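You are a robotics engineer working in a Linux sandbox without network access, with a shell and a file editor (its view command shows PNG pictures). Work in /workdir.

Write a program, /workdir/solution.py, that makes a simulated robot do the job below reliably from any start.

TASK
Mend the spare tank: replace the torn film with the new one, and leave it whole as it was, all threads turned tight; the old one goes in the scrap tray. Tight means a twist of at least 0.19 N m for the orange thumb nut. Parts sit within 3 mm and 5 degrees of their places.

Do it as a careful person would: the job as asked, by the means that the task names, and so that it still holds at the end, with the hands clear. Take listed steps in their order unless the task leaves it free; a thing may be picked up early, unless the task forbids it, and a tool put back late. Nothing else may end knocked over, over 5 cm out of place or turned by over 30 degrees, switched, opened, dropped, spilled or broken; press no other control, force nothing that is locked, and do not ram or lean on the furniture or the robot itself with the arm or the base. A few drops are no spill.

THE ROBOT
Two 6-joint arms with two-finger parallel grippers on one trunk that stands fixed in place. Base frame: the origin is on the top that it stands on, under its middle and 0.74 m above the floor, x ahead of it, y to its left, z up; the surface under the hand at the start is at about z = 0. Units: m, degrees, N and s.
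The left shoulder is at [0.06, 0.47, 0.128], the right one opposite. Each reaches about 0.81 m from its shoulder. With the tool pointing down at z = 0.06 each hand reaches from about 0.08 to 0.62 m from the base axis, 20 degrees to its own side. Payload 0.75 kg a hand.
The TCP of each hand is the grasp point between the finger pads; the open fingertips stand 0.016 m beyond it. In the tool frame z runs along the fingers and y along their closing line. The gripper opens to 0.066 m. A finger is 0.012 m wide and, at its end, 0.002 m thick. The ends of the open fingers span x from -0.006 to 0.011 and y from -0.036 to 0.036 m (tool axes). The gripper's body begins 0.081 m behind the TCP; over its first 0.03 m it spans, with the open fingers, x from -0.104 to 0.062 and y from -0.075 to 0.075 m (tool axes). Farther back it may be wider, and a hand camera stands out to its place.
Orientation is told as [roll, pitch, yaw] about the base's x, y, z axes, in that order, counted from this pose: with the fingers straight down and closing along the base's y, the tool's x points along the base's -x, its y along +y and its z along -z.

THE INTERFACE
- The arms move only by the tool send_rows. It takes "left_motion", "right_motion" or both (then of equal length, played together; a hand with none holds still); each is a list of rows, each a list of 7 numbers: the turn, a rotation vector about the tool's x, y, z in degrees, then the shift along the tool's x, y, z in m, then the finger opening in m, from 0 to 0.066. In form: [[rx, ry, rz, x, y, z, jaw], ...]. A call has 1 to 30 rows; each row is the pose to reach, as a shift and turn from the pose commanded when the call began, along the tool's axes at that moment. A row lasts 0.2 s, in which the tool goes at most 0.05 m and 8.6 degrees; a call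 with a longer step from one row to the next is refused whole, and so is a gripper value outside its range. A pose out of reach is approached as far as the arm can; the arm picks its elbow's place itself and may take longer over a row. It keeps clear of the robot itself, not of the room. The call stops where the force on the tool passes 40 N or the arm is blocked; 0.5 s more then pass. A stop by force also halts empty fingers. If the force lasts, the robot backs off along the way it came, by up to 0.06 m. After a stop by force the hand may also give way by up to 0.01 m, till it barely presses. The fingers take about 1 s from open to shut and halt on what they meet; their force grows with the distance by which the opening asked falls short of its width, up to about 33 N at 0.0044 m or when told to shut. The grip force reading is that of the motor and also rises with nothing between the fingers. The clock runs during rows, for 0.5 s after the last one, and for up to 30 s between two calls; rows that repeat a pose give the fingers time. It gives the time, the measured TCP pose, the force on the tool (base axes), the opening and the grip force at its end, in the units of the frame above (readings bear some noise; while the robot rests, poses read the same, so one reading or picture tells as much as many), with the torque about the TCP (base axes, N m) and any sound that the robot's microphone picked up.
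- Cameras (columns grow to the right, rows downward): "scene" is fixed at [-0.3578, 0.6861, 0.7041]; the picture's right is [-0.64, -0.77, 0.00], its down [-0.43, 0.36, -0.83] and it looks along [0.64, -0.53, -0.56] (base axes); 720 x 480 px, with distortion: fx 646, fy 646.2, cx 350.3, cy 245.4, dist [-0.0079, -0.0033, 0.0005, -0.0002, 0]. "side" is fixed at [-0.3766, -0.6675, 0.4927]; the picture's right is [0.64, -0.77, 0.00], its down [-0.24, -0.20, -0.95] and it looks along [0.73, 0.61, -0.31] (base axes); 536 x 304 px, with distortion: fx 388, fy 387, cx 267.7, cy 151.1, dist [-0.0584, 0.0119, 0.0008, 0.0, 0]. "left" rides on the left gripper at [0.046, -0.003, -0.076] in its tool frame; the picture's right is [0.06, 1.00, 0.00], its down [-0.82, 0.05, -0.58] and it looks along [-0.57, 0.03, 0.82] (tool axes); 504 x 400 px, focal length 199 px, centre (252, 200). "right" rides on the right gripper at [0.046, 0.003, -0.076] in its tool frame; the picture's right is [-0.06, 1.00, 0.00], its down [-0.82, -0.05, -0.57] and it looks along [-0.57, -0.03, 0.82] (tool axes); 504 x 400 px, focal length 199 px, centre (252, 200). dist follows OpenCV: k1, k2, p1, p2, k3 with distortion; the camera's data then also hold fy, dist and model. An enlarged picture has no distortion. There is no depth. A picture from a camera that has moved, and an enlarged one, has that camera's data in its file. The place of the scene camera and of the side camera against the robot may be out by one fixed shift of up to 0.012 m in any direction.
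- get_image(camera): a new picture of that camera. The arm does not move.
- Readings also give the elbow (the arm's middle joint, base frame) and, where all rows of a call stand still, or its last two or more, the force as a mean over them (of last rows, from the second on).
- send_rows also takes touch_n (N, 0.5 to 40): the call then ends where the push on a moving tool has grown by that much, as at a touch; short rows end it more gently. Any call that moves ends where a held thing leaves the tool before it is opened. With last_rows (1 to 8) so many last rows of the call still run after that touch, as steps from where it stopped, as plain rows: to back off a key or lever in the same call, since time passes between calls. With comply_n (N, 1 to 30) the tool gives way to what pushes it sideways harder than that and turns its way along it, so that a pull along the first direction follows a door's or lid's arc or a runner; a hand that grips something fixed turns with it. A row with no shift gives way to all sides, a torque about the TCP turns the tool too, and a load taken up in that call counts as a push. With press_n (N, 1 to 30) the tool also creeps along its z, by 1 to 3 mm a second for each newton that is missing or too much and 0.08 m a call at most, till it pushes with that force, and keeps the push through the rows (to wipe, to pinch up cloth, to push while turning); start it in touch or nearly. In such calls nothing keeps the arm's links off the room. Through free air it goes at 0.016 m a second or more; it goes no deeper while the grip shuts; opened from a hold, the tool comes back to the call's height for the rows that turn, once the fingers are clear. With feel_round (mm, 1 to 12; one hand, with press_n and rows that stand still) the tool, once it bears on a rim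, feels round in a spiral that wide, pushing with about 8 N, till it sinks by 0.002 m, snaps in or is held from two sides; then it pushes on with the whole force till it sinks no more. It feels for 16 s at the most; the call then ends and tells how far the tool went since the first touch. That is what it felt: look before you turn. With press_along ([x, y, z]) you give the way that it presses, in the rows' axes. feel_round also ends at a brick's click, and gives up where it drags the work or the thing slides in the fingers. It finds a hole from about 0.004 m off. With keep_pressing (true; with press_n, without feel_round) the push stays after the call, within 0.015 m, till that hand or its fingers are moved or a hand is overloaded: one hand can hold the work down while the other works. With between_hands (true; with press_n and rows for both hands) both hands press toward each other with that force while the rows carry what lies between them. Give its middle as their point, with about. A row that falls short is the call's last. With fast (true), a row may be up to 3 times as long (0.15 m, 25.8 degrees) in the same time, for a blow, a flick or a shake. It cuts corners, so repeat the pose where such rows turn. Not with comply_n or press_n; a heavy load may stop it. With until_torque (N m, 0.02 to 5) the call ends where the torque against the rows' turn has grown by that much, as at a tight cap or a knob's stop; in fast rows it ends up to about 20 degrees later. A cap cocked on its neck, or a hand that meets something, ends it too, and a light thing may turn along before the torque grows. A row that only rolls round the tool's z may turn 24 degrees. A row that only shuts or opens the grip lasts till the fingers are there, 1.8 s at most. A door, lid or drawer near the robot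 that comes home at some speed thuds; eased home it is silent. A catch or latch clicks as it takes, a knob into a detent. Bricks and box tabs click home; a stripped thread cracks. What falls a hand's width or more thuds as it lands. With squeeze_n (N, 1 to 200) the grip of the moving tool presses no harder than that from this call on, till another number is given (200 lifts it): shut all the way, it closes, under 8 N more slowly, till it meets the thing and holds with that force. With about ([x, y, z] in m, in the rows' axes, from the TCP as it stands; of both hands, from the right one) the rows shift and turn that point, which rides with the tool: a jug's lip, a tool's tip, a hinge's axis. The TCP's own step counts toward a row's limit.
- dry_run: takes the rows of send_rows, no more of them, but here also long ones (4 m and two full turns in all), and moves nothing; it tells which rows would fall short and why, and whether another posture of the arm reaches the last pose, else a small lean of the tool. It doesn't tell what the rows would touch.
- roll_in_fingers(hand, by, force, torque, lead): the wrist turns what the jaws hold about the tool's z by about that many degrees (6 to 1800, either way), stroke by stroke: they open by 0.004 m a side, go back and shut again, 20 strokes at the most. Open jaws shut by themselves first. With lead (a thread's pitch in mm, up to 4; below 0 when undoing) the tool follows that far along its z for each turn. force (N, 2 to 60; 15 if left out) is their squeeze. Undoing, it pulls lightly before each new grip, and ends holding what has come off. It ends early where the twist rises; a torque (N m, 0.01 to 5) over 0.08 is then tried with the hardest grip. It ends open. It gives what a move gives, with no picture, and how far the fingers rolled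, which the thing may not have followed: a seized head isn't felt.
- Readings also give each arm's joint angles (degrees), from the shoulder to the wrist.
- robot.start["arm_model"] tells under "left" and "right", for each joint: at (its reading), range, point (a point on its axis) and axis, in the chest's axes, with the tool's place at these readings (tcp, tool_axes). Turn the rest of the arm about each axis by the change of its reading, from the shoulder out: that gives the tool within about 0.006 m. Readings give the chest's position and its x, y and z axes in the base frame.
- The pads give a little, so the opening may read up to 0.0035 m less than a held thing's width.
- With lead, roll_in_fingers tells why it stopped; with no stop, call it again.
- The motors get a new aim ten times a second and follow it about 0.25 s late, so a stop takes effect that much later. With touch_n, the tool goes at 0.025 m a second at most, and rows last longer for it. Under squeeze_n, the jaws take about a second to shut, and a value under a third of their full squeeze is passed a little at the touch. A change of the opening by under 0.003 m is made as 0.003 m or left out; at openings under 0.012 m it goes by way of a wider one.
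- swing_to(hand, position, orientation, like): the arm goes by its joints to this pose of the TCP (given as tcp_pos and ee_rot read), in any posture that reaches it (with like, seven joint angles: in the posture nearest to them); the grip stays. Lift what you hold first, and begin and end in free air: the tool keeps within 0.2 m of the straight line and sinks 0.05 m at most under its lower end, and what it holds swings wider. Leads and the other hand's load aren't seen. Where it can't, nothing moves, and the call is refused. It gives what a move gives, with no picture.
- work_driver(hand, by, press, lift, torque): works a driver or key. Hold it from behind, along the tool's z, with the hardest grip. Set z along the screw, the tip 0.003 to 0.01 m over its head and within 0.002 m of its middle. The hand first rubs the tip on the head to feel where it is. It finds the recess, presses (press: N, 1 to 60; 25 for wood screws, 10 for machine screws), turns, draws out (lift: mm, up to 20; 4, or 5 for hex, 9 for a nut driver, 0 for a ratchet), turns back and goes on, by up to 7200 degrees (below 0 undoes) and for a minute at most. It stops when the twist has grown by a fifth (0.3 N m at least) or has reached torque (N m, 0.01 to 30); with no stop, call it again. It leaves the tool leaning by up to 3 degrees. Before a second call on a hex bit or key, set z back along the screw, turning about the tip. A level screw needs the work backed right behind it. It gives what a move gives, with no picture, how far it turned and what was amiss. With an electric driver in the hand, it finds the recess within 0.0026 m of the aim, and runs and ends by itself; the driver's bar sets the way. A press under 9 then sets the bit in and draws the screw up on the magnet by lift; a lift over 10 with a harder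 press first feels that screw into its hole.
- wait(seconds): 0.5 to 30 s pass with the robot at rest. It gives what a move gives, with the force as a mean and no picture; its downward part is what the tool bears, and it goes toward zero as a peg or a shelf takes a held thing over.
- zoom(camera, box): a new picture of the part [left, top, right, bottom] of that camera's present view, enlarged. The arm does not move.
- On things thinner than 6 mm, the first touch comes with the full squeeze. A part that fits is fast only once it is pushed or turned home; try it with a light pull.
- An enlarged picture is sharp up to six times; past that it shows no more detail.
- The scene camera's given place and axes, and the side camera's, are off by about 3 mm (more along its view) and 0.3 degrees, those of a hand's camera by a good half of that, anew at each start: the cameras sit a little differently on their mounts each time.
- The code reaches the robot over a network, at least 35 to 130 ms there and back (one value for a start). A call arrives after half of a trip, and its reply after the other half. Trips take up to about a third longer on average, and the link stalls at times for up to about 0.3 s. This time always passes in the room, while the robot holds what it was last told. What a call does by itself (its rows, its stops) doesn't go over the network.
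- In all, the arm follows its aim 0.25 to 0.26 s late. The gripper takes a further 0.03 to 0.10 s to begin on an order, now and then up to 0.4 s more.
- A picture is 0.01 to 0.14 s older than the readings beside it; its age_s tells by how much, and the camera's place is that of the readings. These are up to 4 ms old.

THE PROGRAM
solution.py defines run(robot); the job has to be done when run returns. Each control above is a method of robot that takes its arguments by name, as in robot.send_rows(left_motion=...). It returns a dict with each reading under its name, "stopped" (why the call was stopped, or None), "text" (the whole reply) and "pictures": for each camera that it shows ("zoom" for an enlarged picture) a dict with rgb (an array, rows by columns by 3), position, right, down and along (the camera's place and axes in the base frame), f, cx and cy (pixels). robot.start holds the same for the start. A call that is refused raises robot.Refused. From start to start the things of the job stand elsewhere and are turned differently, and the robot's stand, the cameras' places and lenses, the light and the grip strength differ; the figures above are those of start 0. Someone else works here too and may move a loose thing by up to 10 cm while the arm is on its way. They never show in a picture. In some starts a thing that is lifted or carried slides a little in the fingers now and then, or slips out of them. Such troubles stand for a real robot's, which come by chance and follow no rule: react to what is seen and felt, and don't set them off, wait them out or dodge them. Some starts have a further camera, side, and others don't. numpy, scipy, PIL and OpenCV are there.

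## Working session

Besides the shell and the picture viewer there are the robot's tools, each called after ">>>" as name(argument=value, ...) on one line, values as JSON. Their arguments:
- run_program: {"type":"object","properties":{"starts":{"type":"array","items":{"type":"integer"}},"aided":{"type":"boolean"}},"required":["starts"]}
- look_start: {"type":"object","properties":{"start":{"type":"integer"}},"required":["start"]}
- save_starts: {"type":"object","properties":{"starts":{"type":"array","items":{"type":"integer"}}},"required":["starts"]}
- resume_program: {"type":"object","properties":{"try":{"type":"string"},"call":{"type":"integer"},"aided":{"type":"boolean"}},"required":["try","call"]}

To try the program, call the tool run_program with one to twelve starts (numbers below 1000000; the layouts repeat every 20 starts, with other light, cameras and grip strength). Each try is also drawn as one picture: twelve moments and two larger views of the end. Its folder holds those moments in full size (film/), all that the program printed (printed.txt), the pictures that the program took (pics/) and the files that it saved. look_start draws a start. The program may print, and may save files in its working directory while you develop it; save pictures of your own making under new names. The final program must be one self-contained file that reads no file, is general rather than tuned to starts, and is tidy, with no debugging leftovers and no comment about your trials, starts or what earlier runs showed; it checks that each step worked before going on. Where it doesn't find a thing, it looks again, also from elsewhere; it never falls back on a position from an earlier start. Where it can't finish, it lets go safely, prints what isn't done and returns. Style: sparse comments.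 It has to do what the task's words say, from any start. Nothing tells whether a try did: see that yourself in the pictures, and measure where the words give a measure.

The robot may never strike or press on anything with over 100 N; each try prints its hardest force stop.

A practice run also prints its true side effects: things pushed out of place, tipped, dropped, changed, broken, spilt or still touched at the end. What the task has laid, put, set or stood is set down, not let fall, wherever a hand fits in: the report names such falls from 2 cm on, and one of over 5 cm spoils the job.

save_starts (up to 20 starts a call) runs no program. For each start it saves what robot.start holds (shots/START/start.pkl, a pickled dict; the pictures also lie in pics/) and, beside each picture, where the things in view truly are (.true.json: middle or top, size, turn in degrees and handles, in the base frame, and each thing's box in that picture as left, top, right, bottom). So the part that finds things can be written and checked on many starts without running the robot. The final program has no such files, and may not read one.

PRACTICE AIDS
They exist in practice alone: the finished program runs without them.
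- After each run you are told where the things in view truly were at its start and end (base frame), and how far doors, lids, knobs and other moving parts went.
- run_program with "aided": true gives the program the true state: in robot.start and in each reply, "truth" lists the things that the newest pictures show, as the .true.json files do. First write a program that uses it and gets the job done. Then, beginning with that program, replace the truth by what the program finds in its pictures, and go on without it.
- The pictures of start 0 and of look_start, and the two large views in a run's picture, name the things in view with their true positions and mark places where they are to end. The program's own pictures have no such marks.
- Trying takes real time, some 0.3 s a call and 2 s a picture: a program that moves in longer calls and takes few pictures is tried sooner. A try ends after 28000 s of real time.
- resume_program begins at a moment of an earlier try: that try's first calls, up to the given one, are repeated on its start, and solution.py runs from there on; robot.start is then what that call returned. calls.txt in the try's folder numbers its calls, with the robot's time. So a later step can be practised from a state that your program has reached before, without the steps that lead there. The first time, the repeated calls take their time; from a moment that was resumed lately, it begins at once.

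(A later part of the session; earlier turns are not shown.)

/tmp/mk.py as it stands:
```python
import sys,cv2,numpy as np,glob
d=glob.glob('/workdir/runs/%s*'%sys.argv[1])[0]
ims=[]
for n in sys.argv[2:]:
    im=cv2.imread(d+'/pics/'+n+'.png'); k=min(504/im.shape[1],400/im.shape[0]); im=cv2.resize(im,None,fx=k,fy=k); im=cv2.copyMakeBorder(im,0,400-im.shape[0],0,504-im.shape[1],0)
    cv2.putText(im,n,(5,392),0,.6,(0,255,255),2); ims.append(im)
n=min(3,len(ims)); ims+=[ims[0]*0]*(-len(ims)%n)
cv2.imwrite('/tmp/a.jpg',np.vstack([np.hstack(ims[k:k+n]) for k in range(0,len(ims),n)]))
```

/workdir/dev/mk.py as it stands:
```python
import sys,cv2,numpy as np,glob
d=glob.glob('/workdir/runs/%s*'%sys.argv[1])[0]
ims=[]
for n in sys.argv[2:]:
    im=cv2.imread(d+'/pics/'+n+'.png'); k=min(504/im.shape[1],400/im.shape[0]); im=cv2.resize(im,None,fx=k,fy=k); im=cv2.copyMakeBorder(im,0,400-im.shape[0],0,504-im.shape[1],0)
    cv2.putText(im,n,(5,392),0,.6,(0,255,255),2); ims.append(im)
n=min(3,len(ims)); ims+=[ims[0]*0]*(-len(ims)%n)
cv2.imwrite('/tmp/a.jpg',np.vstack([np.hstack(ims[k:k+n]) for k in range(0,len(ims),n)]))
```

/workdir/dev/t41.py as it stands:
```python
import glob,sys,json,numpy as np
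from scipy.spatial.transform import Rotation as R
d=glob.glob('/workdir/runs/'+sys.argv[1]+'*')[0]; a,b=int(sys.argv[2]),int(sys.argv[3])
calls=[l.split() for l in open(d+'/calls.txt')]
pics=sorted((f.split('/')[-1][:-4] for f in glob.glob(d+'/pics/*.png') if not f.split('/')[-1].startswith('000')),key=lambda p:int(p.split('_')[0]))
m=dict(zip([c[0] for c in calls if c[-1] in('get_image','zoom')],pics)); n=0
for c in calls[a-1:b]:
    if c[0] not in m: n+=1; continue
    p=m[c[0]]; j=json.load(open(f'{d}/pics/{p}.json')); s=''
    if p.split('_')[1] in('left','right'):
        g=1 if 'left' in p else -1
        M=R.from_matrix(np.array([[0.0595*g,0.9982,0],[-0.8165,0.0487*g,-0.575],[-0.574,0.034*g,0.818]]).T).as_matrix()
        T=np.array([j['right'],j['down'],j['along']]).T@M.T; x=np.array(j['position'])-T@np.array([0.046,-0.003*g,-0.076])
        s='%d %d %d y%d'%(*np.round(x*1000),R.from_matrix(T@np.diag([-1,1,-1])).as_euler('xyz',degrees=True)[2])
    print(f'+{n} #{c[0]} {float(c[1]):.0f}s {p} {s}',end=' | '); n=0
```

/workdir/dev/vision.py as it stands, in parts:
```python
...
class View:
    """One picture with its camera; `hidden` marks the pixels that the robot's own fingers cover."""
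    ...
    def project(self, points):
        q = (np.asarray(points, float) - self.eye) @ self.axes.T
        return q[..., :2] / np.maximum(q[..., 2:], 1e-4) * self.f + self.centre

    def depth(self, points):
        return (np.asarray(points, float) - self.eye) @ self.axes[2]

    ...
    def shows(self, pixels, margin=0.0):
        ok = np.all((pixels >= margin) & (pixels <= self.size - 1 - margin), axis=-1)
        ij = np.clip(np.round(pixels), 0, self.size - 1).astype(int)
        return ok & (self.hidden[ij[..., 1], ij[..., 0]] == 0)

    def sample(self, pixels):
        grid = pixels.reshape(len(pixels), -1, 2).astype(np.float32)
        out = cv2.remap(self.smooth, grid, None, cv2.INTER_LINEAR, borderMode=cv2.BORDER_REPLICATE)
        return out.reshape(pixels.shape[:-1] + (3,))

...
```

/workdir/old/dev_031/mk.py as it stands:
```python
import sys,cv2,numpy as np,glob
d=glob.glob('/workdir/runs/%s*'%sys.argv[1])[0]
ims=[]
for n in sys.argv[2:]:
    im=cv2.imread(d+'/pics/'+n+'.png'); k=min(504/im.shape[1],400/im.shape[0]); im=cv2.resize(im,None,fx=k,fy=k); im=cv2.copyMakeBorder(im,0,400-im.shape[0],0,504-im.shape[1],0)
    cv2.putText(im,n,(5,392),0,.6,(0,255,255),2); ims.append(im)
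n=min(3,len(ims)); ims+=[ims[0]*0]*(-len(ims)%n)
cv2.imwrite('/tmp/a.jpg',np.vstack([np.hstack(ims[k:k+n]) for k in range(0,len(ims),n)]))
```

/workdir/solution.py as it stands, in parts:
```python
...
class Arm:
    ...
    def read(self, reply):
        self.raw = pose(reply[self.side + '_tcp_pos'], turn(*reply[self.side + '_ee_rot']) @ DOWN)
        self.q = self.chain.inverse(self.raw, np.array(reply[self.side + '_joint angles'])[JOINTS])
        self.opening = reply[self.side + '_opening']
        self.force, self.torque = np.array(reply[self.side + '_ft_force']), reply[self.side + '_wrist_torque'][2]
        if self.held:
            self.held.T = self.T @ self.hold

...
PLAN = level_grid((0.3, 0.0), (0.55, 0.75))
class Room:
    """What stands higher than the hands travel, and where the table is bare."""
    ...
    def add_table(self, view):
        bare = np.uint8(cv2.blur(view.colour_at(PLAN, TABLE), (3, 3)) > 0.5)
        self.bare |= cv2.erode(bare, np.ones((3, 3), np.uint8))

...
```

>>> run_program(starts=[460,461,462,463,464,465,466,467,468,469,470,471])

```text
start 460: the program ran to its end; ended at 1302 s after 666 calls; force stops 0; side effects: none; picture: runs/042_start460/film.png
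truly, at the start (base frame, m): new film middle [0.47, -0.322, 0.01], turned 95.0 degrees; red gasket middle [0.24, 0.06, 0.021], turned -90.0 degrees; black tank rim middle [0.24, 0.06, 0.025], turned -90.0 degrees; orange thumb nut middle [0.191, 0.136, 0.042], turned -90.0 degrees; orange thumb nut middle [0.192, -0.015, 0.042], turned -90.0 degrees; orange thumb nut middle [0.288, 0.136, 0.042], turned -90.0 degrees; orange thumb nut middle [0.289, -0.015, 0.042], turned -90.0 degrees; torn film middle [0.24, 0.06, 0.018], turned -90.0 degrees; scrap top [0.365, 0.43, 0.004], turned -90.0 degrees; leaflet middle [0.449, 0.053, 0.133], turned -87.0 degrees; wooden rest middle [0.35, -0.28, 0.004], turned -90.0 degrees; steel bottom plate middle [0.24, 0.06, 0.024], turned -90.0 degrees; scrap tray middle [0.365, 0.43, 0.015], turned -90.0 degrees
truly, at the end (base frame, m): new film middle [0.24, 0.06, 0.018], turned 90.0 degrees; red gasket middle [0.24, 0.061, 0.021], turned -90.0 degrees; black tank rim middle [0.24, 0.061, 0.025], turned -90.0 degrees; orange thumb nut middle [0.192, 0.136, 0.042], turned -84.0 degrees; orange thumb nut middle [0.191, -0.015, 0.042], turned -108.0 degrees; orange thumb nut middle [0.289, 0.135, 0.042], turned -64.0 degrees; orange thumb nut middle [0.288, -0.016, 0.042], turned -146.0 degrees; torn film middle [0.366, 0.433, 0.014], turned -90.0 degrees; scrap top [0.365, 0.43, 0.004], turned -90.0 degrees; wooden rest middle [0.35, -0.28, 0.004], turned -90.0 degrees; scrap tray middle [0.365, 0.43, 0.015], turned -90.0 degrees; steel bottom plate middle [0.24, 0.06, 0.024], turned -90.0 degrees; leaflet middle [0.449, 0.053, 0.133], turned -87.0 degrees
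The tank is mended and the torn film lies in the scrap tray.

start 461: the program ran to its end; ended at 1503 s after 803 calls; force stops 0; side effects: none; picture: runs/042_start461/film.png
truly, at the start (base frame, m): new film middle [0.369, -0.35, 0.016], turned -167.0 degrees; red gasket middle [0.24, 0.01, 0.021], turned -90.0 degrees; black tank rim middle [0.24, 0.01, 0.025], turned -90.0 degrees; orange thumb nut middle [0.191, 0.086, 0.042], turned -90.0 degrees; orange thumb nut middle [0.191, -0.065, 0.042], turned -90.0 degrees; orange thumb nut middle [0.288, 0.086, 0.042], turned -90.0 degrees; orange thumb nut middle [0.288, -0.065, 0.042], turned -90.0 degrees; torn film middle [0.24, 0.01, 0.018], turned -90.0 degrees; scrap top [0.365, 0.38, 0.004], turned -90.0 degrees; leaflet middle [0.496, -0.011, 0.133], turned -94.0 degrees; steel bottom plate middle [0.24, 0.01, 0.024], turned -90.0 degrees; wooden rest middle [0.35, -0.33, 0.004], turned -90.0 degrees; scrap tray middle [0.365, 0.38, 0.015], turned -90.0 degrees
truly, at the end (base frame, m): new film middle [0.239, 0.011, 0.018], turned -90.0 degrees; red gasket middle [0.241, 0.011, 0.021], turned -91.0 degrees; black tank rim middle [0.24, 0.011, 0.025], turned -90.0 degrees; orange thumb nut middle [0.192, 0.086, 0.042], turned -96.0 degrees; orange thumb nut middle [0.191, -0.065, 0.042], turned -101.0 degrees; orange thumb nut middle [0.289, 0.085, 0.042], turned -151.0 degrees; orange thumb nut middle [0.288, -0.066, 0.042], turned -97.0 degrees; torn film middle [0.367, 0.379, 0.014], turned -90.0 degrees; scrap top [0.365, 0.38, 0.004], turned -90.0 degrees; wooden rest middle [0.35, -0.33, 0.004], turned -90.0 degrees; scrap tray middle [0.365, 0.38, 0.015], turned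 -90.0 degrees; steel bottom plate middle [0.24, 0.01, 0.024], turned -90.0 degrees
The tank is mended and the torn film lies in the scrap tray.

start 462: the program ran to its end; ended at 1001 s after 472 calls; force stops 0; side effects: none; picture: runs/042_start462/film.png
truly, at the start (base frame, m): new film middle [0.195, -0.148, 0.014], turned 61.0 degrees; red gasket middle [0.19, 0.11, 0.021], turned -90.0 degrees; black tank rim middle [0.19, 0.11, 0.025], turned -90.0 degrees; orange thumb nut middle [0.141, 0.186, 0.042], turned -90.0 degrees; orange thumb nut middle [0.141, 0.035, 0.042], turned -90.0 degrees; orange thumb nut middle [0.238, 0.186, 0.042], turned -90.0 degrees; orange thumb nut middle [0.238, 0.035, 0.042], turned -90.0 degrees; torn film middle [0.19, 0.11, 0.018], turned -90.0 degrees; scrap top [0.315, 0.48, 0.004], turned -90.0 degrees; scrap tray middle [0.315, 0.48, 0.015], turned -90.0 degrees; wooden rest middle [0.3, -0.23, 0.004], turned -90.0 degrees; leaflet middle [0.424, 0.082, 0.133], turned -87.0 degrees; steel bottom plate middle [0.19, 0.11, 0.024], turned -90.0 degrees
truly, at the end (base frame, m): new film middle [0.19, 0.111, 0.018], turned 90.0 degrees; red gasket middle [0.19, 0.111, 0.021], turned -90.0 degrees; black tank rim middle [0.19, 0.111, 0.025], turned -90.0 degrees; orange thumb nut middle [-0.137, 0.181, 0.008], turned -176.0 degrees; orange thumb nut middle [0.145, 0.287, 0.008], turned -137.0 degrees; orange thumb nut middle [-0.096, 0.371, 0.008], turned -136.0 degrees; orange thumb nut middle [0.233, 0.286, 0.008], turned -96.0 degrees; torn film middle [0.314, 0.48, 0.014], turned -90.0 degrees; scrap top [0.315, 0.48, 0.004], turned -90.0 degrees; wooden rest middle [0.3, -0.23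, 0.004], turned -90.0 degrees; scrap tray middle [0.315, 0.48, 0.015], turned -90.0 degrees; steel bottom plate middle [0.19, 0.111, 0.024], turned -90.0 degrees; leaflet middle [0.424, 0.082, 0.133], turned -87.0 degrees
Trying again: the nut is not where it was.
Trying again: the left arm was stopped: out of reach.
Trying again: the left arm was stopped: out of reach.
Trying again: the left arm was stopped: out of reach.
Trying again: the left arm was stopped: out of reach.
Trying again: the left arm was stopped: out of reach.
Trying again: the left arm was stopped: out of reach.
Trying again: the left arm was stopped: out of reach.
Trying again: the left arm was stopped: out of reach.
Trying again: the left arm was stopped: out of reach.
Trying again: the left arm was stopped: out of reach.
Trying again: the left arm was stopped: out of reach.
Stopped: the nut keeps getting away. Not done: tightening the nuts, clearing the hands.

start 463: the program ran to its end; ended at 1390 s after 728 calls; force stops 0; side effects: none; picture: runs/042_start463/film.png
truly, at the start (base frame, m): new film middle [0.084, -0.252, 0.015], turned 10.0 degrees; red gasket middle [0.14, 0.01, 0.021], turned -90.0 degrees; black tank rim middle [0.14, 0.01, 0.025], turned -90.0 degrees; orange thumb nut middle [0.091, 0.086, 0.042], turned -90.0 degrees; orange thumb nut middle [0.091, -0.065, 0.042], turned -90.0 degrees; orange thumb nut middle [0.188, 0.086, 0.042], turned -90.0 degrees; orange thumb nut middle [0.188, -0.065, 0.042], turned -90.0 degrees; torn film middle [0.14, 0.01, 0.018], turned -90.0 degrees; scrap top [0.265, 0.38, 0.004], turned -90.0 degrees; leaflet middle [0.387, 0.001, 0.133], turned -93.0 degrees; wooden rest middle [0.185, -0.3,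 0.004], turned -86.0 degrees; steel bottom plate middle [0.14, 0.01, 0.024], turned -90.0 degrees; scrap tray middle [0.265, 0.38, 0.015], turned -90.0 degrees
truly, at the end (base frame, m): new film middle [0.141, 0.011, 0.018], turned -90.0 degrees; red gasket middle [0.14, 0.011, 0.021], turned -90.0 degrees; black tank rim middle [0.14, 0.01, 0.025], turned -90.0 degrees; orange thumb nut middle [0.092, 0.086, 0.042], turned -44.0 degrees; orange thumb nut middle [0.092, -0.065, 0.042], turned -61.0 degrees; orange thumb nut middle [0.189, 0.086, 0.042], turned -91.0 degrees; orange thumb nut middle [0.189, -0.065, 0.042], turned 157.0 degrees; torn film middle [0.262, 0.378, 0.014], turned -91.0 degrees; scrap top [0.265, 0.38, 0.004], turned -90.0 degrees; wooden rest middle [0.185, -0.3, 0.004], turned -86.0 degrees; scrap tray middle [0.265, 0.38, 0.015], turned -90.0 degrees; steel bottom plate middle [0.14, 0.011, 0.024], turned -90.0 degrees; leaflet middle [0.387, 0.001, 0.133], turned -93.0 degrees
The tank is mended and the torn film lies in the scrap tray.

start 464: the program ran to its end; ended at 1389 s after 745 calls; force stops 0; side effects: none; picture: runs/042_start464/film.png
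truly, at the start (base frame, m): new film middle [0.258, -0.429, 0.017], turned 95.0 degrees; red gasket middle [0.14, 0.01, 0.021], turned -90.0 degrees; black tank rim middle [0.14, 0.01, 0.025], turned -90.0 degrees; orange thumb nut middle [0.091, 0.086, 0.042], turned -90.0 degrees; orange thumb nut middle [0.092, -0.065, 0.042], turned -90.0 degrees; orange thumb nut middle [0.188, 0.086, 0.042], turned -90.0 degrees; orange thumb nut middle [0.189, -0.065, 0.042], turned -90.0 degrees; torn film middle [0.14, 0.01, 0.018], turned -90.0 degrees; scrap top [0.265, 0.38, 0.004], turned -90.0 degrees; leaflet middle [0.379, -0.009, 0.133], turned -94.0 degrees; steel bottom plate middle [0.14, 0.01, 0.024], turned -90.0 degrees; wooden rest middle [0.25, -0.33, 0.004], turned -90.0 degrees; scrap tray middle [0.265, 0.38, 0.015], turned -90.0 degrees
truly, at the end (base frame, m): new film middle [0.139, 0.01, 0.018], turned 90.0 degrees; red gasket middle [0.14, 0.01, 0.021], turned -90.0 degrees; black tank rim middle [0.14, 0.009, 0.025], turned -90.0 degrees; orange thumb nut middle [0.092, 0.086, 0.042], turned 107.0 degrees; orange thumb nut middle [0.091, -0.065, 0.042], turned -14.0 degrees; orange thumb nut middle [0.189, 0.085, 0.042], turned -106.0 degrees; orange thumb nut middle [0.188, -0.066, 0.042], turned -161.0 degrees; torn film middle [0.263, 0.379, 0.014], turned -90.0 degrees; scrap top [0.265, 0.38, 0.004], turned -90.0 degrees; wooden rest middle [0.25, -0.33, 0.004], turned -90.0 degrees; scrap tray middle [0.265, 0.38, 0.015], turned -90.0 degrees; leaflet middle [0.379, -0.009, 0.133], turned -94.0 degrees; steel bottom plate middle [0.14, 0.01, 0.024], turned -90.0 degrees
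The tank is mended and the torn film lies in the scrap tray.

start 465: the program ran to its end; ended at 1478 s after 772 calls; force stops 0; side effects: none; picture: runs/042_start465/film.png
truly, at the start (base frame, m): new film middle [0.051, -0.244, 0.01], turned 167.0 degrees; red gasket middle [0.14, -0.04, 0.021], turned -90.0 degrees; black tank rim middle [0.14, -0.04, 0.025], turned -90.0 degrees; orange thumb nut middle [0.091, 0.036, 0.042], turned -90.0 degrees; orange thumb nut middle [0.091, -0.115, 0.042], turned -90.0 degrees; orange thumb nut middle [0.188, 0.036, 0.042], turned -90.0 degrees; orange thumb nut middle [0.188, -0.115, 0.042], turned -90.0 degrees; torn film middle [0.14, -0.04, 0.018], turned -90.0 degrees; scrap top [0.265, 0.33, 0.004], turned -90.0 degrees; leaflet middle [0.401, -0.053, 0.133], turned -93.0 degrees; wooden rest middle [0.25, -0.38, 0.004], turned -90.0 degrees; steel bottom plate middle [0.14, -0.04, 0.024], turned -90.0 degrees; scrap tray middle [0.265, 0.33, 0.015], turned -90.0 degrees
truly, at the end (base frame, m): new film middle [0.14, -0.04, 0.018], turned 90.0 degrees; red gasket middle [0.139, -0.04, 0.021], turned -90.0 degrees; black tank rim middle [0.14, -0.041, 0.025], turned -90.0 degrees; orange thumb nut middle [0.092, 0.036, 0.042], turned 123.0 degrees; orange thumb nut middle [0.091, -0.115, 0.042], turned -56.0 degrees; orange thumb nut middle [0.189, 0.035, 0.042], turned 177.0 degrees; orange thumb nut middle [0.188, -0.116, 0.042], turned -122.0 degrees; torn film middle [0.267, 0.33, 0.014], turned -90.0 degrees; scrap top [0.265, 0.33, 0.004], turned -90.0 degrees; scrap tray middle [0.265, 0.33, 0.015], turned -90.0 degrees; wooden rest middle [0.25, -0.38, 0.004], turned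 -90.0 degrees; steel bottom plate middle [0.14, -0.04, 0.024], turned -90.0 degrees; leaflet middle [0.401, -0.053, 0.133], turned -93.0 degrees
The tank is mended and the torn film lies in the scrap tray.

start 466: the program ran to its end; ended at 1422 s after 761 calls; force stops 0; side effects: none; picture: runs/042_start466/film.png
truly, at the start (base frame, m): new film middle [0.049, -0.204, 0.01], turned 10.0 degrees; red gasket middle [0.14, 0.06, 0.021], turned -90.0 degrees; black tank rim middle [0.14, 0.06, 0.025], turned -90.0 degrees; orange thumb nut middle [0.091, 0.136, 0.042], turned -90.0 degrees; orange thumb nut middle [0.091, -0.015, 0.042], turned -90.0 degrees; orange thumb nut middle [0.188, 0.136, 0.042], turned -90.0 degrees; orange thumb nut middle [0.188, -0.015, 0.042], turned -90.0 degrees; torn film middle [0.14, 0.06, 0.018], turned -90.0 degrees; scrap top [0.265, 0.43, 0.004], turned -90.0 degrees; leaflet middle [0.393, 0.063, 0.133], turned -93.0 degrees; steel bottom plate middle [0.14, 0.06, 0.024], turned -90.0 degrees; scrap tray middle [0.265, 0.43, 0.015], turned -90.0 degrees; wooden rest middle [0.25, -0.28, 0.004], turned -90.0 degrees
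truly, at the end (base frame, m): new film middle [0.14, 0.061, 0.018], turned -90.0 degrees; red gasket middle [0.139, 0.061, 0.021], turned -90.0 degrees; black tank rim middle [0.14, 0.06, 0.025], turned -90.0 degrees; orange thumb nut middle [0.092, 0.136, 0.042], turned -151.0 degrees; orange thumb nut middle [0.091, -0.015, 0.042], turned -171.0 degrees; orange thumb nut middle [0.189, 0.135, 0.042], turned -103.0 degrees; orange thumb nut middle [0.188, -0.016, 0.042], turned -155.0 degrees; torn film middle [0.263, 0.427, 0.014], turned -91.0 degrees; scrap top [0.265, 0.43, 0.004], turned -90.0 degrees; wooden rest middle [0.25, -0.28, 0.004], turned -90.0 degrees; scrap tray middle [0.265, 0.43, 0.015], turned -90.0 degrees; leaflet middle [0.393, 0.063, 0.133], turned -93.0 degrees; steel bottom plate middle [0.14, 0.06, 0.024], turned -90.0 degrees
The tank is mended and the torn film lies in the scrap tray.

start 467: the program ran to its end; ended at 1427 s after 782 calls; force stops 0; side effects: none; picture: runs/042_start467/film.png
truly, at the start (base frame, m): new film middle [0.288, -0.283, 0.018], turned -75.0 degrees; red gasket middle [0.24, 0.11, 0.021], turned -90.0 degrees; black tank rim middle [0.24, 0.11, 0.025], turned -90.0 degrees; orange thumb nut middle [0.191, 0.186, 0.042], turned -90.0 degrees; orange thumb nut middle [0.191, 0.035, 0.042], turned -90.0 degrees; orange thumb nut middle [0.288, 0.186, 0.042], turned -90.0 degrees; orange thumb nut middle [0.288, 0.035, 0.042], turned -90.0 degrees; torn film middle [0.24, 0.11, 0.018], turned -90.0 degrees; scrap top [0.365, 0.48, 0.004], turned -90.0 degrees; steel bottom plate middle [0.24, 0.11, 0.024], turned -90.0 degrees; leaflet middle [0.463, 0.113, 0.133],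 turned -91.0 degrees; scrap tray middle [0.365, 0.48, 0.015], turned -90.0 degrees; wooden rest middle [0.324, -0.296, 0.004], turned -109.0 degrees
truly, at the end (base frame, m): new film middle [0.24, 0.111, 0.018], turned -90.0 degrees; red gasket middle [0.239, 0.111, 0.021], turned -90.0 degrees; black tank rim middle [0.239, 0.11, 0.025], turned -90.0 degrees; orange thumb nut middle [0.191, 0.186, 0.042], turned -108.0 degrees; orange thumb nut middle [0.191, 0.035, 0.042], turned -98.0 degrees; orange thumb nut middle [0.288, 0.186, 0.042], turned -161.0 degrees; orange thumb nut middle [0.288, 0.035, 0.042], turned -110.0 degrees; torn film middle [0.364, 0.474, 0.014], turned -91.0 degrees; scrap top [0.365, 0.48, 0.004], turned -90.0 degrees; wooden rest middle [0.324, -0.296, 0.004], turned -109.0 degrees; scrap tray middle [0.365, 0.48, 0.015], turned -90.0 degrees; steel bottom plate middle [0.24, 0.11, 0.024], turned -90.0 degrees; leaflet middle [0.463, 0.113, 0.133], turned -91.0 degrees
Trying again: the nut slipped out of the fingers.
Trying again: the nut is not where it was.
The tank is mended and the torn film lies in the scrap tray.

start 468: the program ran to its end; ended at 1416 s after 747 calls; force stops 0; side effects: none; picture: runs/042_start468/film.png
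truly, at the start (base frame, m): new film middle [0.264, -0.312, 0.015], turned -25.0 degrees; red gasket middle [0.14, 0.11, 0.021], turned -90.0 degrees; black tank rim middle [0.14, 0.11, 0.025], turned -90.0 degrees; orange thumb nut middle [0.091, 0.186, 0.042], turned -90.0 degrees; orange thumb nut middle [0.091, 0.035, 0.042], turned -90.0 degrees; orange thumb nut middle [0.188, 0.186, 0.042], turned -90.0 degrees; orange thumb nut middle [0.188, 0.035, 0.042], turned -90.0 degrees; torn film middle [0.14, 0.11, 0.018], turned -90.0 degrees; scrap top [0.265, 0.48, 0.004], turned -90.0 degrees; leaflet middle [0.383, 0.105, 0.133], turned -90.0 degrees; steel bottom plate middle [0.14, 0.11, 0.024], turned -90.0 degrees; scrap tray middle [0.265, 0.48, 0.015], turned -90.0 degrees; wooden rest middle [0.183, -0.256, 0.004], turned -93.0 degrees
truly, at the end (base frame, m): new film middle [0.14, 0.111, 0.018], turned -90.0 degrees; red gasket middle [0.141, 0.111, 0.021], turned -90.0 degrees; black tank rim middle [0.14, 0.11, 0.025], turned -90.0 degrees; orange thumb nut middle [0.092, 0.186, 0.042], turned -128.0 degrees; orange thumb nut middle [0.092, 0.035, 0.042], turned 151.0 degrees; orange thumb nut middle [0.189, 0.186, 0.042], turned -55.0 degrees; orange thumb nut middle [0.189, 0.035, 0.042], turned -123.0 degrees; torn film middle [0.265, 0.473, 0.014], turned -90.0 degrees; scrap top [0.265, 0.48, 0.004], turned -90.0 degrees; wooden rest middle [0.183, -0.256, 0.004], turned -93.0 degrees; scrap tray middle [0.265, 0.48, 0.015], turned -90.0 degrees; leaflet middle [0.383, 0.105, 0.133], turned -90.0 degrees; steel bottom plate middle [0.14, 0.111, 0.024], turned -90.0 degrees
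The tank is mended and the torn film lies in the scrap tray.

start 469: the program ran to its end; ended at 1610 s after 875 calls; force stops 0; side effects: none; picture: runs/042_start469/film.png
truly, at the start (base frame, m): new film middle [0.103, -0.219, 0.01], turned -11.0 degrees; red gasket middle [0.14, 0.06, 0.021], turned -90.0 degrees; black tank rim middle [0.14, 0.06, 0.025], turned -90.0 degrees; orange thumb nut middle [0.091, 0.136, 0.042], turned -90.0 degrees; orange thumb nut middle [0.092, -0.015, 0.042], turned -90.0 degrees; orange thumb nut middle [0.188, 0.136, 0.042], turned -90.0 degrees; orange thumb nut middle [0.189, -0.015, 0.042], turned -90.0 degrees; torn film middle [0.14, 0.06, 0.018], turned -90.0 degrees; scrap top [0.265, 0.43, 0.004], turned -90.0 degrees; leaflet middle [0.354, 0.039, 0.133], turned -89.0 degrees; steel bottom plate middle [0.14, 0.06, 0.024], turned -90.0 degrees; scrap tray middle [0.265, 0.43, 0.015], turned -90.0 degrees; wooden rest middle [0.25, -0.28, 0.004], turned -90.0 degrees
truly, at the end (base frame, m): new film middle [0.139, 0.06, 0.018], turned -90.0 degrees; red gasket middle [0.141, 0.06, 0.021], turned -90.0 degrees; black tank rim middle [0.14, 0.059, 0.025], turned -90.0 degrees; orange thumb nut middle [0.092, 0.136, 0.042], turned -131.0 degrees; orange thumb nut middle [0.091, -0.015, 0.042], turned 133.0 degrees; orange thumb nut middle [0.189, 0.135, 0.042], turned -95.0 degrees; orange thumb nut middle [0.188, -0.016, 0.042], turned -17.0 degrees; torn film middle [0.263, 0.431, 0.014], turned -90.0 degrees; scrap top [0.265, 0.43, 0.004], turned -90.0 degrees; wooden rest middle [0.25, -0.28, 0.004], turned -90.0 degrees; scrap tray middle [0.265, 0.43, 0.015], turned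 -90.0 degrees; steel bottom plate middle [0.14, 0.06, 0.024], turned -90.0 degrees; leaflet middle [0.354, 0.039, 0.133], turned -89.0 degrees
Trying again: the nut is not where it was.
The tank is mended and the torn film lies in the scrap tray.

start 470: the program ran to its end; ended at 110 s after 63 calls; force stops 0; side effects: none; picture: runs/042_start470/film.png
truly, at the start (base frame, m): new film middle [0.366, -0.274, 0.018], turned 106.0 degrees; red gasket middle [0.24, 0.06, 0.021], turned -90.0 degrees; black tank rim middle [0.24, 0.06, 0.025], turned -90.0 degrees; orange thumb nut middle [0.191, 0.136, 0.042], turned -90.0 degrees; orange thumb nut middle [0.192, -0.015, 0.042], turned -90.0 degrees; orange thumb nut middle [0.288, 0.136, 0.042], turned -90.0 degrees; orange thumb nut middle [0.289, -0.015, 0.042], turned -90.0 degrees; torn film middle [0.24, 0.06, 0.018], turned -90.0 degrees; scrap top [0.365, 0.43, 0.004], turned -90.0 degrees; leaflet middle [0.444, 0.068, 0.133], turned -91.0 degrees; steel bottom plate middle [0.24, 0.06, 0.024], turned -90.0 degrees; scrap tray middle [0.365, 0.43, 0.015], turned -90.0 degrees; wooden rest middle [0.322, -0.277, 0.004], turned -83.0 degrees
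truly, at the end (base frame, m): new film middle [0.366, -0.274, 0.018], turned 106.0 degrees; red gasket middle [0.24, 0.06, 0.021], turned -90.0 degrees; black tank rim middle [0.24, 0.06, 0.025], turned -90.0 degrees; orange thumb nut middle [0.191, 0.136, 0.042], turned -90.0 degrees; orange thumb nut middle [0.192, -0.015, 0.042], turned -90.0 degrees; orange thumb nut middle [0.288, 0.136, 0.042], turned -90.0 degrees; orange thumb nut middle [0.289, -0.015, 0.042], turned -90.0 degrees; torn film middle [0.24, 0.06, 0.018], turned -90.0 degrees; scrap top [0.365, 0.43, 0.004], turned -90.0 degrees; wooden rest middle [0.322, -0.277, 0.004], turned -83.0 degrees; scrap tray middle [0.365, 0.43, 0.015], turned -90.0 degrees; steel bottom plate middle [0.24, 0.06, 0.024], turned -90.0 degrees; leaflet middle [0.444, 0.068, 0.133], turned -91.0 degrees
Stopped: there is no room for the rim. Not done: taking the nuts off, taking the rim off, taking the gasket off, scrapping the torn film, laying the new film, putting the gasket back, putting the rim back, tightening the nuts, clearing the hands.

start 471: the program ran to its end; ended at 1358 s after 697 calls; force stops 0; side effects: none; picture: runs/042_start471/film.png
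truly, at the start (base frame, m): new film middle [0.144, -0.212, 0.01], turned 172.0 degrees; red gasket middle [0.24, 0.06, 0.021], turned -90.0 degrees; black tank rim middle [0.24, 0.06, 0.025], turned -90.0 degrees; orange thumb nut middle [0.191, 0.136, 0.042], turned -90.0 degrees; orange thumb nut middle [0.191, -0.015, 0.042], turned -90.0 degrees; orange thumb nut middle [0.288, 0.136, 0.042], turned -90.0 degrees; orange thumb nut middle [0.288, -0.015, 0.042], turned -90.0 degrees; torn film middle [0.24, 0.06, 0.018], turned -90.0 degrees; scrap top [0.365, 0.43, 0.004], turned -90.0 degrees; leaflet middle [0.503, 0.06, 0.133], turned -90.0 degrees; steel bottom plate middle [0.24, 0.06, 0.024], turned -90.0 degrees; wooden rest middle [0.35, -0.28, 0.004], turned -90.0 degrees; scrap tray middle [0.365, 0.43, 0.015], turned -90.0 degrees
truly, at the end (base frame, m): new film middle [0.239, 0.059, 0.018], turned 90.0 degrees; red gasket middle [0.24, 0.06, 0.021], turned -90.0 degrees; black tank rim middle [0.24, 0.059, 0.025], turned -90.0 degrees; orange thumb nut middle [0.191, 0.135, 0.042], turned -88.0 degrees; orange thumb nut middle [0.191, -0.016, 0.042], turned -79.0 degrees; orange thumb nut middle [0.288, 0.135, 0.042], turned -81.0 degrees; orange thumb nut middle [0.288, -0.016, 0.042], turned -159.0 degrees; torn film middle [0.366, 0.431, 0.014], turned -88.0 degrees; scrap top [0.365, 0.43, 0.004], turned -90.0 degrees; wooden rest middle [0.35, -0.28, 0.004], turned -90.0 degrees; scrap tray middle [0.365, 0.43, 0.015], turned -90.0 degrees; steel bottom plate middle [0.24, 0.06, 0.024], turned -90.0 degrees; leaflet middle [0.503, 0.06, 0.133], turned -90.0 degrees
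Trying again: the new film is not where it was.
The tank is mended and the torn film lies in the scrap tray.
```

```bash
cd /workdir; cp solution.py old/final_e.py; python3 dev/t41.py 042_start470 1 70; echo; echo; python3 dev/t41.py 042_start462 355 480; echo; ls runs/042_start470/pics/*.png | wc -l;  python3 dev/mk.py 042_start470 $(ls runs/042_start470/pics | grep png | sed 's/.png//' | awk 'NR%3==1' | head -12)
```

```text
+2 #3 4s 003_zoom  | +2 #6 9s 007_zoom  | +0 #7 9s 008_scene  | +0 #8 9s 009_side  | +1 #10 12s 011_left 239 133 195 y0 | +0 #11 14s 012_left 239 133 195 y0 | +1 #13 16s 015_left 248 124 128 y3 | +0 #14 18s 016_left 248 124 127 y3 | +0 #15 21s 017_scene  | +0 #16 21s 018_side  | +0 #17 21s 019_left 248 124 127 y3 | +0 #18 21s 020_right 199 -353 232 y0 | +1 #20 24s 022_scene  | +0 #21 24s 023_side  | +1 #23 43s 026_left 352 427 267 y4 | +0 #24 45s 027_scene  | +0 #25 45s 028_side  | +0 #26 45s 029_left 353 427 267 y4 | +0 #27 45s 030_right 199 -354 232 y0 | +1 #29 48s 032_scene  | +0 #30 48s 033_side  | +1 #32 54s 036_right 246 -18 198 y0 | +0 #33 57s 037_right 246 -18 198 y0 | +1 #35 59s 039_right 253 -4 130 y1 | +0 #36 61s 040_right 253 -4 129 y1 | +1 #38 64s 043_right 393 -278 220 y21 | +2 #41 70s 047_left 202 198 286 y3 | +1 #43 72s 049_left 360 199 289 y3 | +1 #45 77s 052_left 61 241 292 y-86 | +2 #48 83s 056_right 207 -190 286 y2 | +1 #50 86s 058_right 372 -194 288 y2 | +1 #52 90s 061_right 63 -232 292 y91 | +2 #55 98s 065_left 440 351 271 y3 | +1 #57 100s 067_left 360 449 292 y3 | +2 #60 105s 071_right 453 -349 271 y2 | +1 #62 108s 073_right 372 -452 293 y2 | 

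+2 #357 741s 402_left 42 195 94 y-90 | +2 #360 746s 405_left 45 194 48 y-90 | +4 #365 755s 410_left 45 196 41 y-90 | +2 #368 759s 413_left 214 179 118 y-91 | +2 #371 763s 416_left 242 112 82 y-91 | +0 #372 764s 417_left 243 113 82 y-91 | +4 #377 770s 422_left 242 137 76 y-91 | +2 #380 774s 425_left 242 138 76 y-91 | +1 #382 776s 427_left 242 138 62 y-91 | +1 #384 778s 430_left 242 138 54 y-91 | +1 #386 780s 432_left 241 138 46 y-91 | +1 #388 783s 434_left 241 138 38 y-91 | +3 #392 788s 438_left 241 136 75 y-90 | +2 #395 797s 441_left -54 304 91 y-91 | +1 #397 799s 443_left -50 304 45 y-91 | +2 #400 806s 446_left -38 304 222 y179 | +2 #403 815s 449_left -103 374 113 y-1 | +0 #404 815s 450_zoom  | +2 #407 828s 454_left -101 367 220 y-1 | +1 #409 830s 456_left -100 371 116 y0 | +0 #410 831s 457_zoom  | +2 #413 845s 460_left -101 370 220 y-1 | +1 #415 847s 462_left -100 368 115 y0 | +0 #416 847s 463_zoom  | +2 #419 861s 466_left -101 370 220 y-2 | +1 #421 863s 468_left -99 370 116 y0 | +0 #422 864s 469_zoom  | +2 #425 877s 473_left -101 370 219 y-1 | +1 #427 880s 475_left -101 370 117 y-1 | +0 #428 880s 476_zoom  | +2 #431 894s 479_left -100 371 220 y-1 | +1 #433 896s 481_left -101 370 117 y0 | +0 #434 896s 482_zoom  | +2 #437 910s 485_left -100 371 220 y-1 | +1 #439 913s 487_left -100 370 116 y0 | +0 #440 913s 488_zoom  | +2 #443 927s 492_left -100 370 220 y-1 | +1 #445 929s 494_left -100 368 116 y0 | +0 #446 929s 495_zoom  | +2 #449 943s 498_left -100 370 220 y0 | +1 #451 946s 500_left -100 370 116 y-1 | +0 #452 946s 501_zoom  | +2 #455 960s 504_left -101 370 221 y-1 | +1 #457 962s 506_left -100 368 116 y0 | +0 #458 962s 507_zoom  | +2 #461 977s 511_left -103 369 216 y-1 | +1 #463 979s 513_left -99 368 115 y0 | +0 #464 979s 514_zoom  | +2 #467 993s 517_left -101 368 216 y-1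 | +1 #469 996s 519_left -100 370 116 y-1 | +0 #470 996s 520_zoom  | 
40
```

View /tmp/a.jpg

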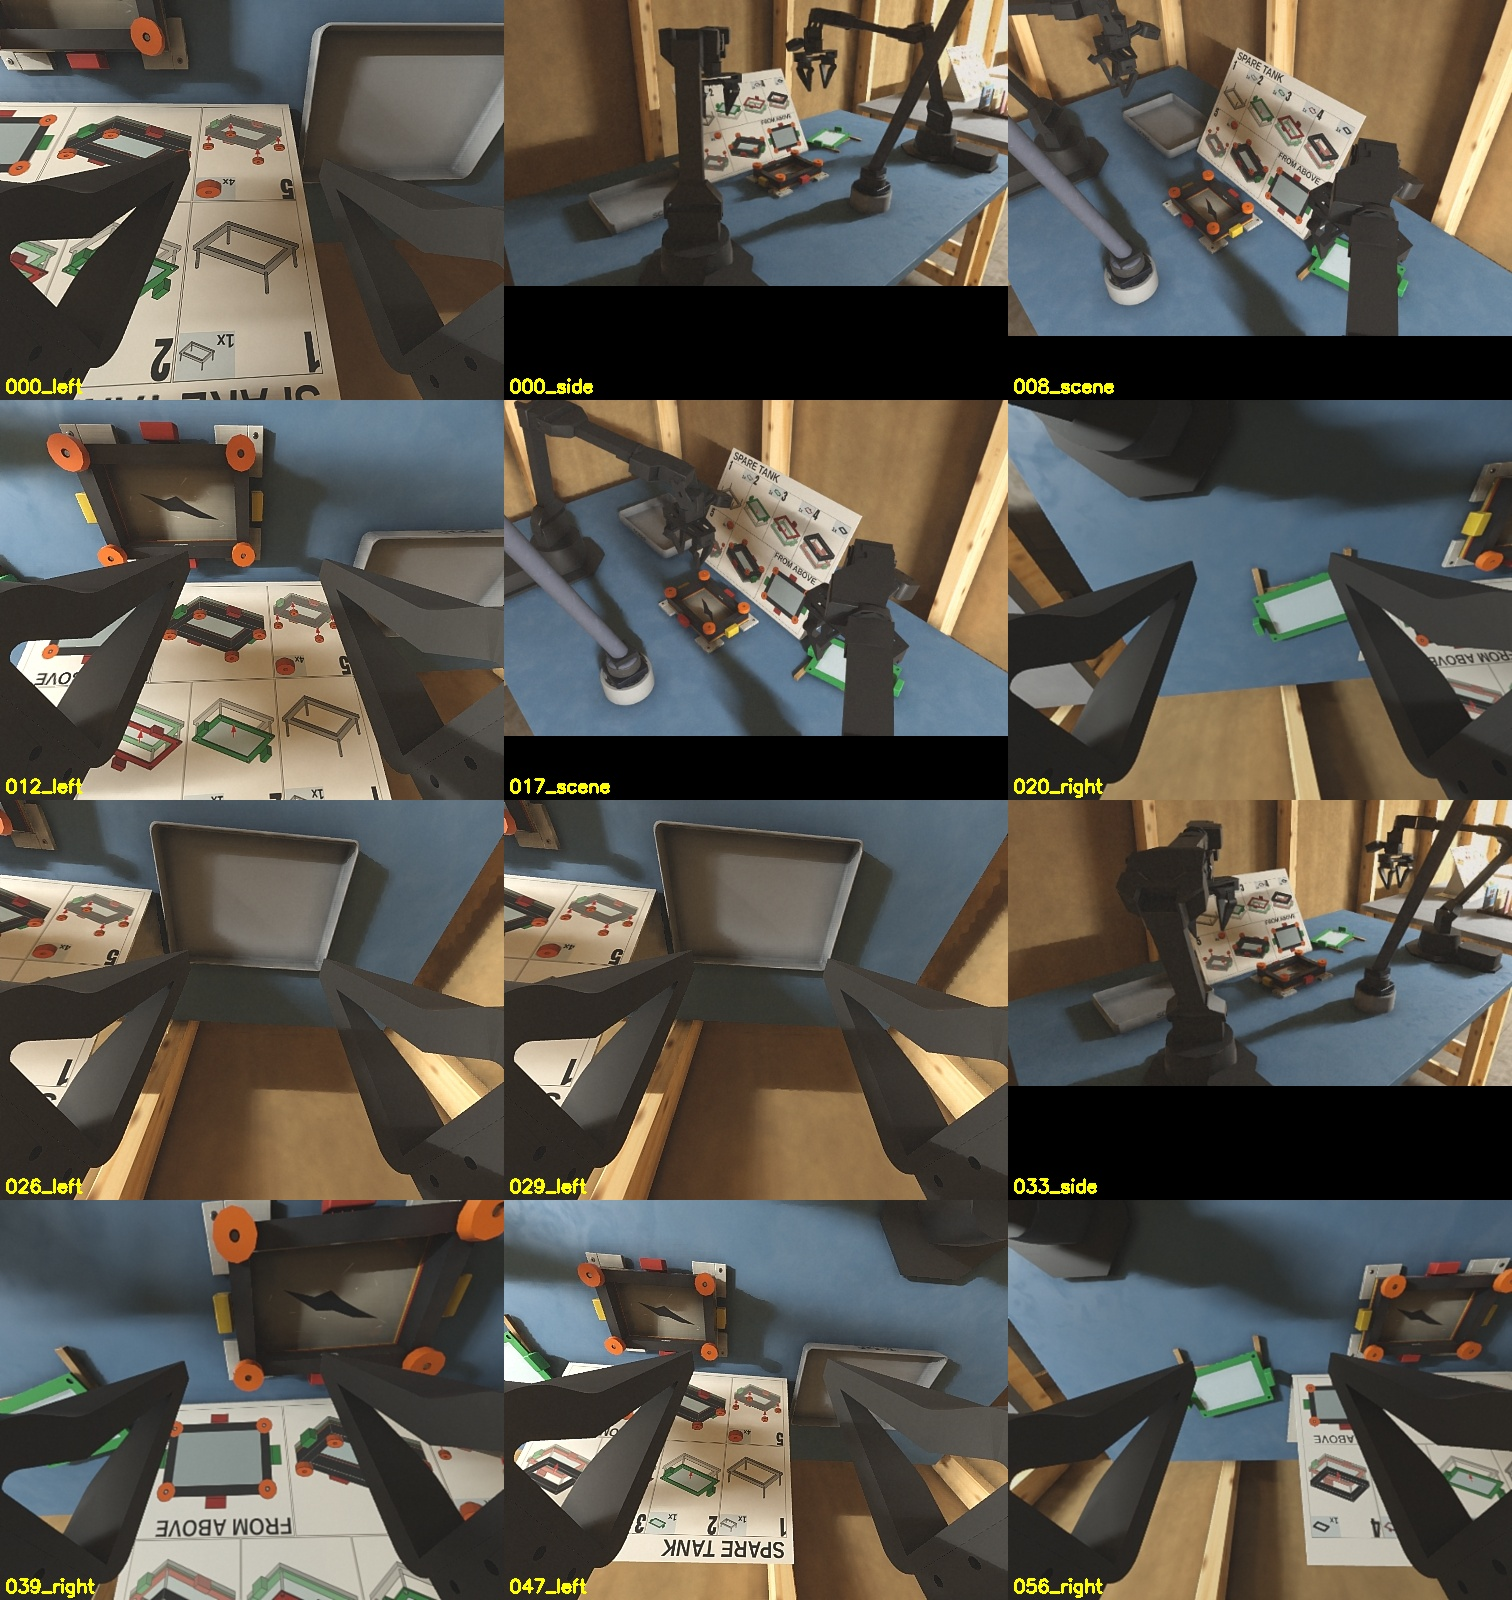

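```bash
cd /workdir; grep -n "TABLE" dev/*.py | grep -v "^dev/t[0-9]\|^dev/exp" ; sed -n '/^def colour_scores/,/^class /p' dev/vision.py; sed -n '/^class View/,/^class [A-U]/p' dev/vision.py | head -90; grep -n "GASKET =\|KEEP_CLEAR =\|CELL" dev/vision.py dev/parts.py
```

```text
dev/parts.py:36:GROUND = Shape().box((-2000, 2000), (-2000, 2000), (-10, 0), TABLE, spacing=9)
dev/room.py:40:        bare = np.uint8(cv2.blur(view.colour_at(PLAN, TABLE), (3, 3)) > 0.5)
dev/vision.py:87:OTHER, ORANGE, RED, YELLOW, GREEN, WHITE, BLACK, GLOSSY, GREY, TABLE, SHEET, STEEL = range(12)
dev/vision.py:112:    out[..., TABLE] = hue(210, 16, 28) * ramp(s, 0.15, 0.27) * ramp(v, 40, 60)
dev/vision.py:304:    inside = np.where(steel, np.where(beyond == OTHER, TABLE, beyond), own)
dev/vision.py:343:    pick = np.flatnonzero(np.array([p in sought for p in parts])[owner] & (inside != TABLE))
dev/vision.py:479:            shown = [v.colour_at(grid, c) - on_table * v.colour_at(grid, TABLE) for v in views]
def colour_scores(rgb):
    """Membership (0 to 1) of RGB values in each colour class, along a new last axis."""
    shape = rgb.shape[:-1]
    hsv = cv2.cvtColor(rgb.reshape(-1, 1, 3).astype(np.float32), cv2.COLOR_RGB2HSV).reshape(*shape, 3)
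    h, s, v = hsv[..., 0], hsv[..., 1], hsv[..., 2]

    def hue(centre, full, none):
        return ramp(np.abs(wrap(h - centre)), none, full)

    out = np.zeros(shape + (STEEL + 1,), np.float32)
    out[..., ORANGE] = hue(22, 9, 15) * ramp(s + 0.1 * ramp(v, 170, 230), 0.3, 0.5) * ramp(v, 45, 70)
    out[..., RED] = hue(-3, 10, 17) * ramp(s, 0.25, 0.45) * ramp(v, 35, 55)
    out[..., YELLOW] = hue(51, 11, 19) * ramp(s, 0.3, 0.5) * ramp(v, 35, 55)
    out[..., GREEN] = hue(132, 28, 42) * ramp(s, 0.18, 0.35) * ramp(v, 25, 45)
    out[..., WHITE] = ramp(s, 0.3, 0.2) * ramp(v, 70, 105)
    out[..., BLACK] = ramp(np.log(v + 1), 5.2, 4.0) * ramp(s * v, 40, 22)
    out[..., GLOSSY] = 0.3 * out[..., BLACK] + 0.7 * ramp(s, 0.3, 0.15)
    out[..., GREY] = ramp(s, 0.32, 0.22) * ramp(v, 45, 65)
    out[..., TABLE] = hue(210, 16, 28) * ramp(s, 0.15, 0.27) * ramp(v, 40, 60)
    out[..., SHEET] = ramp(s, 0.4, 0.28) * ramp(v, 60, 90)
    # In bright light the red of orange clips, which turns it pale and yellowish.
    r, g, b = np.moveaxis(rgb, -1, 0)
    clipped = ramp(r, 238, 248) * ramp(r - g, 2, 12) * ramp(np.abs(g - b - 85), 35, 22)
    out[..., ORANGE] = np.maximum(out[..., ORANGE], clipped)
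    return out


class View:
class View:
    """One picture with its camera; `hidden` marks the pixels that the robot's own fingers cover."""

    def __init__(self, picture):
        self.rgb = np.asarray(picture['rgb'])[..., :3].astype(np.float32)
        self.f, self.centre = picture['f'], np.array([picture['cx'], picture['cy']]) - 0.5
        if picture.get('dist') is not None:
            K = np.array([[self.f, 0, self.centre[0]], [0, picture.get('fy', self.f), self.centre[1]], [0, 0, 1]])
            square = K.copy()
            square[1, 1] = self.f
            self.rgb = cv2.undistort(self.rgb, K, np.array(picture['dist'], float), None, square)
        self.eye = np.array(picture['position'], float)
        self.axes = Rotation.from_matrix([picture['right'], picture['down'], picture['along']]).as_matrix()
        self.size = np.array(self.rgb.shape[1::-1])
        self.hidden = np.zeros(self.rgb.shape[:2], np.uint8)
        self.smooth = cv2.GaussianBlur(self.rgb, (0, 0), 0.6)

    def move(self, motion):
        self.eye, self.axes = apply(motion, self.eye), self.axes @ motion[:3, :3].T

    def project(self, points):
        q = (np.asarray(points, float) - self.eye) @ self.axes.T
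        return q[..., :2] / np.maximum(q[..., 2:], 1e-4) * self.f + self.centre

    def depth(self, points):
        return (np.asarray(points, float) - self.eye) @ self.axes[2]

    def rays(self, pixels):
        q = (np.asarray(pixels, float) - self.centre) / self.f
        return q @ self.axes[:2] + self.axes[2]

    def shows(self, pixels, margin=0.0):
        ok = np.all((pixels >= margin) & (pixels <= self.size - 1 - margin), axis=-1)
        ij = np.clip(np.round(pixels), 0, self.size - 1).astype(int)
        return ok & (self.hidden[ij[..., 1], ij[..., 0]] == 0)

    def sample(self, pixels):
        grid = pixels.reshape(len(pixels), -1, 2).astype(np.float32)
        out = cv2.remap(self.smooth, grid, None, cv2.INTER_LINEAR, borderMode=cv2.BORDER_REPLICATE)
        return out.reshape(pixels.shape[:-1] + (3,))

    def hide(self, shape, T):
        pixels = np.indices(self.hidden.shape).reshape(2, -1)[::-1].T
        hit = np.isfinite(cast(self.eye, self.rays(pixels), [(shape, T)])[0]).reshape(self.hidden.shape)
        self.hidden |= cv2.dilate(np.uint8(hit), np.ones((7, 7), np.uint8))

    def colour_at(self, points, colour):
        """How far each point of a grid shows in that colour; 0 where the point is out of sight."""
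        pixels = self.project(points)
        return colour_scores(self.sample(pixels))[..., colour] * (self.shows(pixels) & (self.depth(points) > 0.02))


# ---------------------------------------------------------------- shapes


class Shape:
dev/vision.py:449:CELL = 0.004
dev/vision.py:453:    xs, ys = (c + CELL * np.arange(-round(h / CELL), round(h / CELL) + 1) for c, h in zip(centre, half))
dev/vision.py:502:            sides = ramp(np.abs(beyond[..., k]), CELL, 0) * (beyond[..., 1 - k] < 0)
dev/parts.py:17:GASKET = Shape().frame(OUTER, INNER, (0, 3), RED)
dev/parts.py:35:KEEP_CLEAR = Shape().box((-90, 90), (-120, 120), (0, 50), OTHER, spacing=0.05)
```

```bash
cd /workdir; cat > dev/t43.py <<'EOF'
import sys,glob,json,numpy as np,cv2
g={'__name__':'s'}; exec(open(sys.argv[2] if len(sys.argv)>2 else '/workdir/solution.py').read(),g); globals().update({k:v for k,v in g.items() if not k.startswith('__')})
d=glob.glob('/workdir/runs/'+sys.argv[1]+'*')[0]
def load(n):
    j=json.load(open(f'{d}/pics/{n}.json')); j['rgb']=cv2.imread(f'{d}/pics/{n}.png')[...,::-1]; return View(j)
names=['000_scene','000_side','008_scene','009_side','012_left','016_left','026_left','037_right','040_right','043_right','047_left','049_left','052_left','056_right','058_right','061_right','065_left','067_left','071_right','073_right']
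room=Room()
for n in names: room.add_table(load(n))
out=[cv2.cvtColor(room.bare*255,cv2.COLOR_GRAY2BGR)]
for n in ('008_scene','052_left','061_right'):
    v=load(n); px=v.project(PLAN); im=v.sample(px)*(v.shows(px)&(v.depth(PLAN)>.02))[...,None]
    out.append(np.uint8(np.clip(im*1.5,0,255))[...,::-1])
cv2.imwrite('/tmp/a.jpg',cv2.resize(np.hstack([o[:,:220] for o in out]),None,fx=1.8,fy=1.8))
v=load('008_scene')
for p in ((0.1,-0.1),(0.08,-0.13),(0.05,-0.2),(0.2,0.25),(0.1,0.25),(0.0,0.25),(0.2,0.33)):
    for n in ('008_scene','052_left','061_right'):
        v=load(n); px=v.project(np.array([[*p,0]]))
        if v.shows(px)[0]: print(p,n,v.sample(px[None])[0,0].round(),end=' | ')
    print()
EOF
python3 dev/t43.py 042_start470; sed -n '/^def level_grid/,/^$/p' dev/vision.py
```

```text
(0.1, -0.1) 008_scene [ 98. 123. 145.] | (0.1, -0.1) 052_left [143. 169. 189.] | (0.1, -0.1) 061_right [ 92. 119. 141.] | 
(0.08, -0.13) 008_scene [102. 127. 150.] | (0.08, -0.13) 052_left [164. 186. 202.] | (0.08, -0.13) 061_right [ 95. 123. 145.] | 
(0.05, -0.2) 052_left [180. 200. 213.] | (0.05, -0.2) 061_right [ 93. 122. 146.] | 
(0.2, 0.25) 008_scene [62. 72. 78.] | (0.2, 0.25) 052_left [ 92. 111. 126.] | (0.2, 0.25) 061_right [ 81. 104. 123.] | 
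(0.1, 0.25) 008_scene [ 87. 107. 125.] | (0.1, 0.25) 052_left [107. 132. 149.] | (0.1, 0.25) 061_right [50. 53. 52.] | 
(0.0, 0.25) 008_scene [127. 129. 141.] | (0.0, 0.25) 052_left [107. 132. 152.] | (0.0, 0.25) 061_right [ 80. 103. 122.] | 
(0.2, 0.33) 008_scene [67. 77. 88.] | (0.2, 0.33) 052_left [ 90. 110. 125.] | (0.2, 0.33) 061_right [ 80. 100. 118.] | 
def level_grid(centre, half, z=0.0):
    xs, ys = (c + CELL * np.arange(-round(h / CELL), round(h / CELL) + 1) for c, h in zip(centre, half))
    return np.stack(np.broadcast_arrays(xs[None, :], ys[:, None], z), axis=-1)
```

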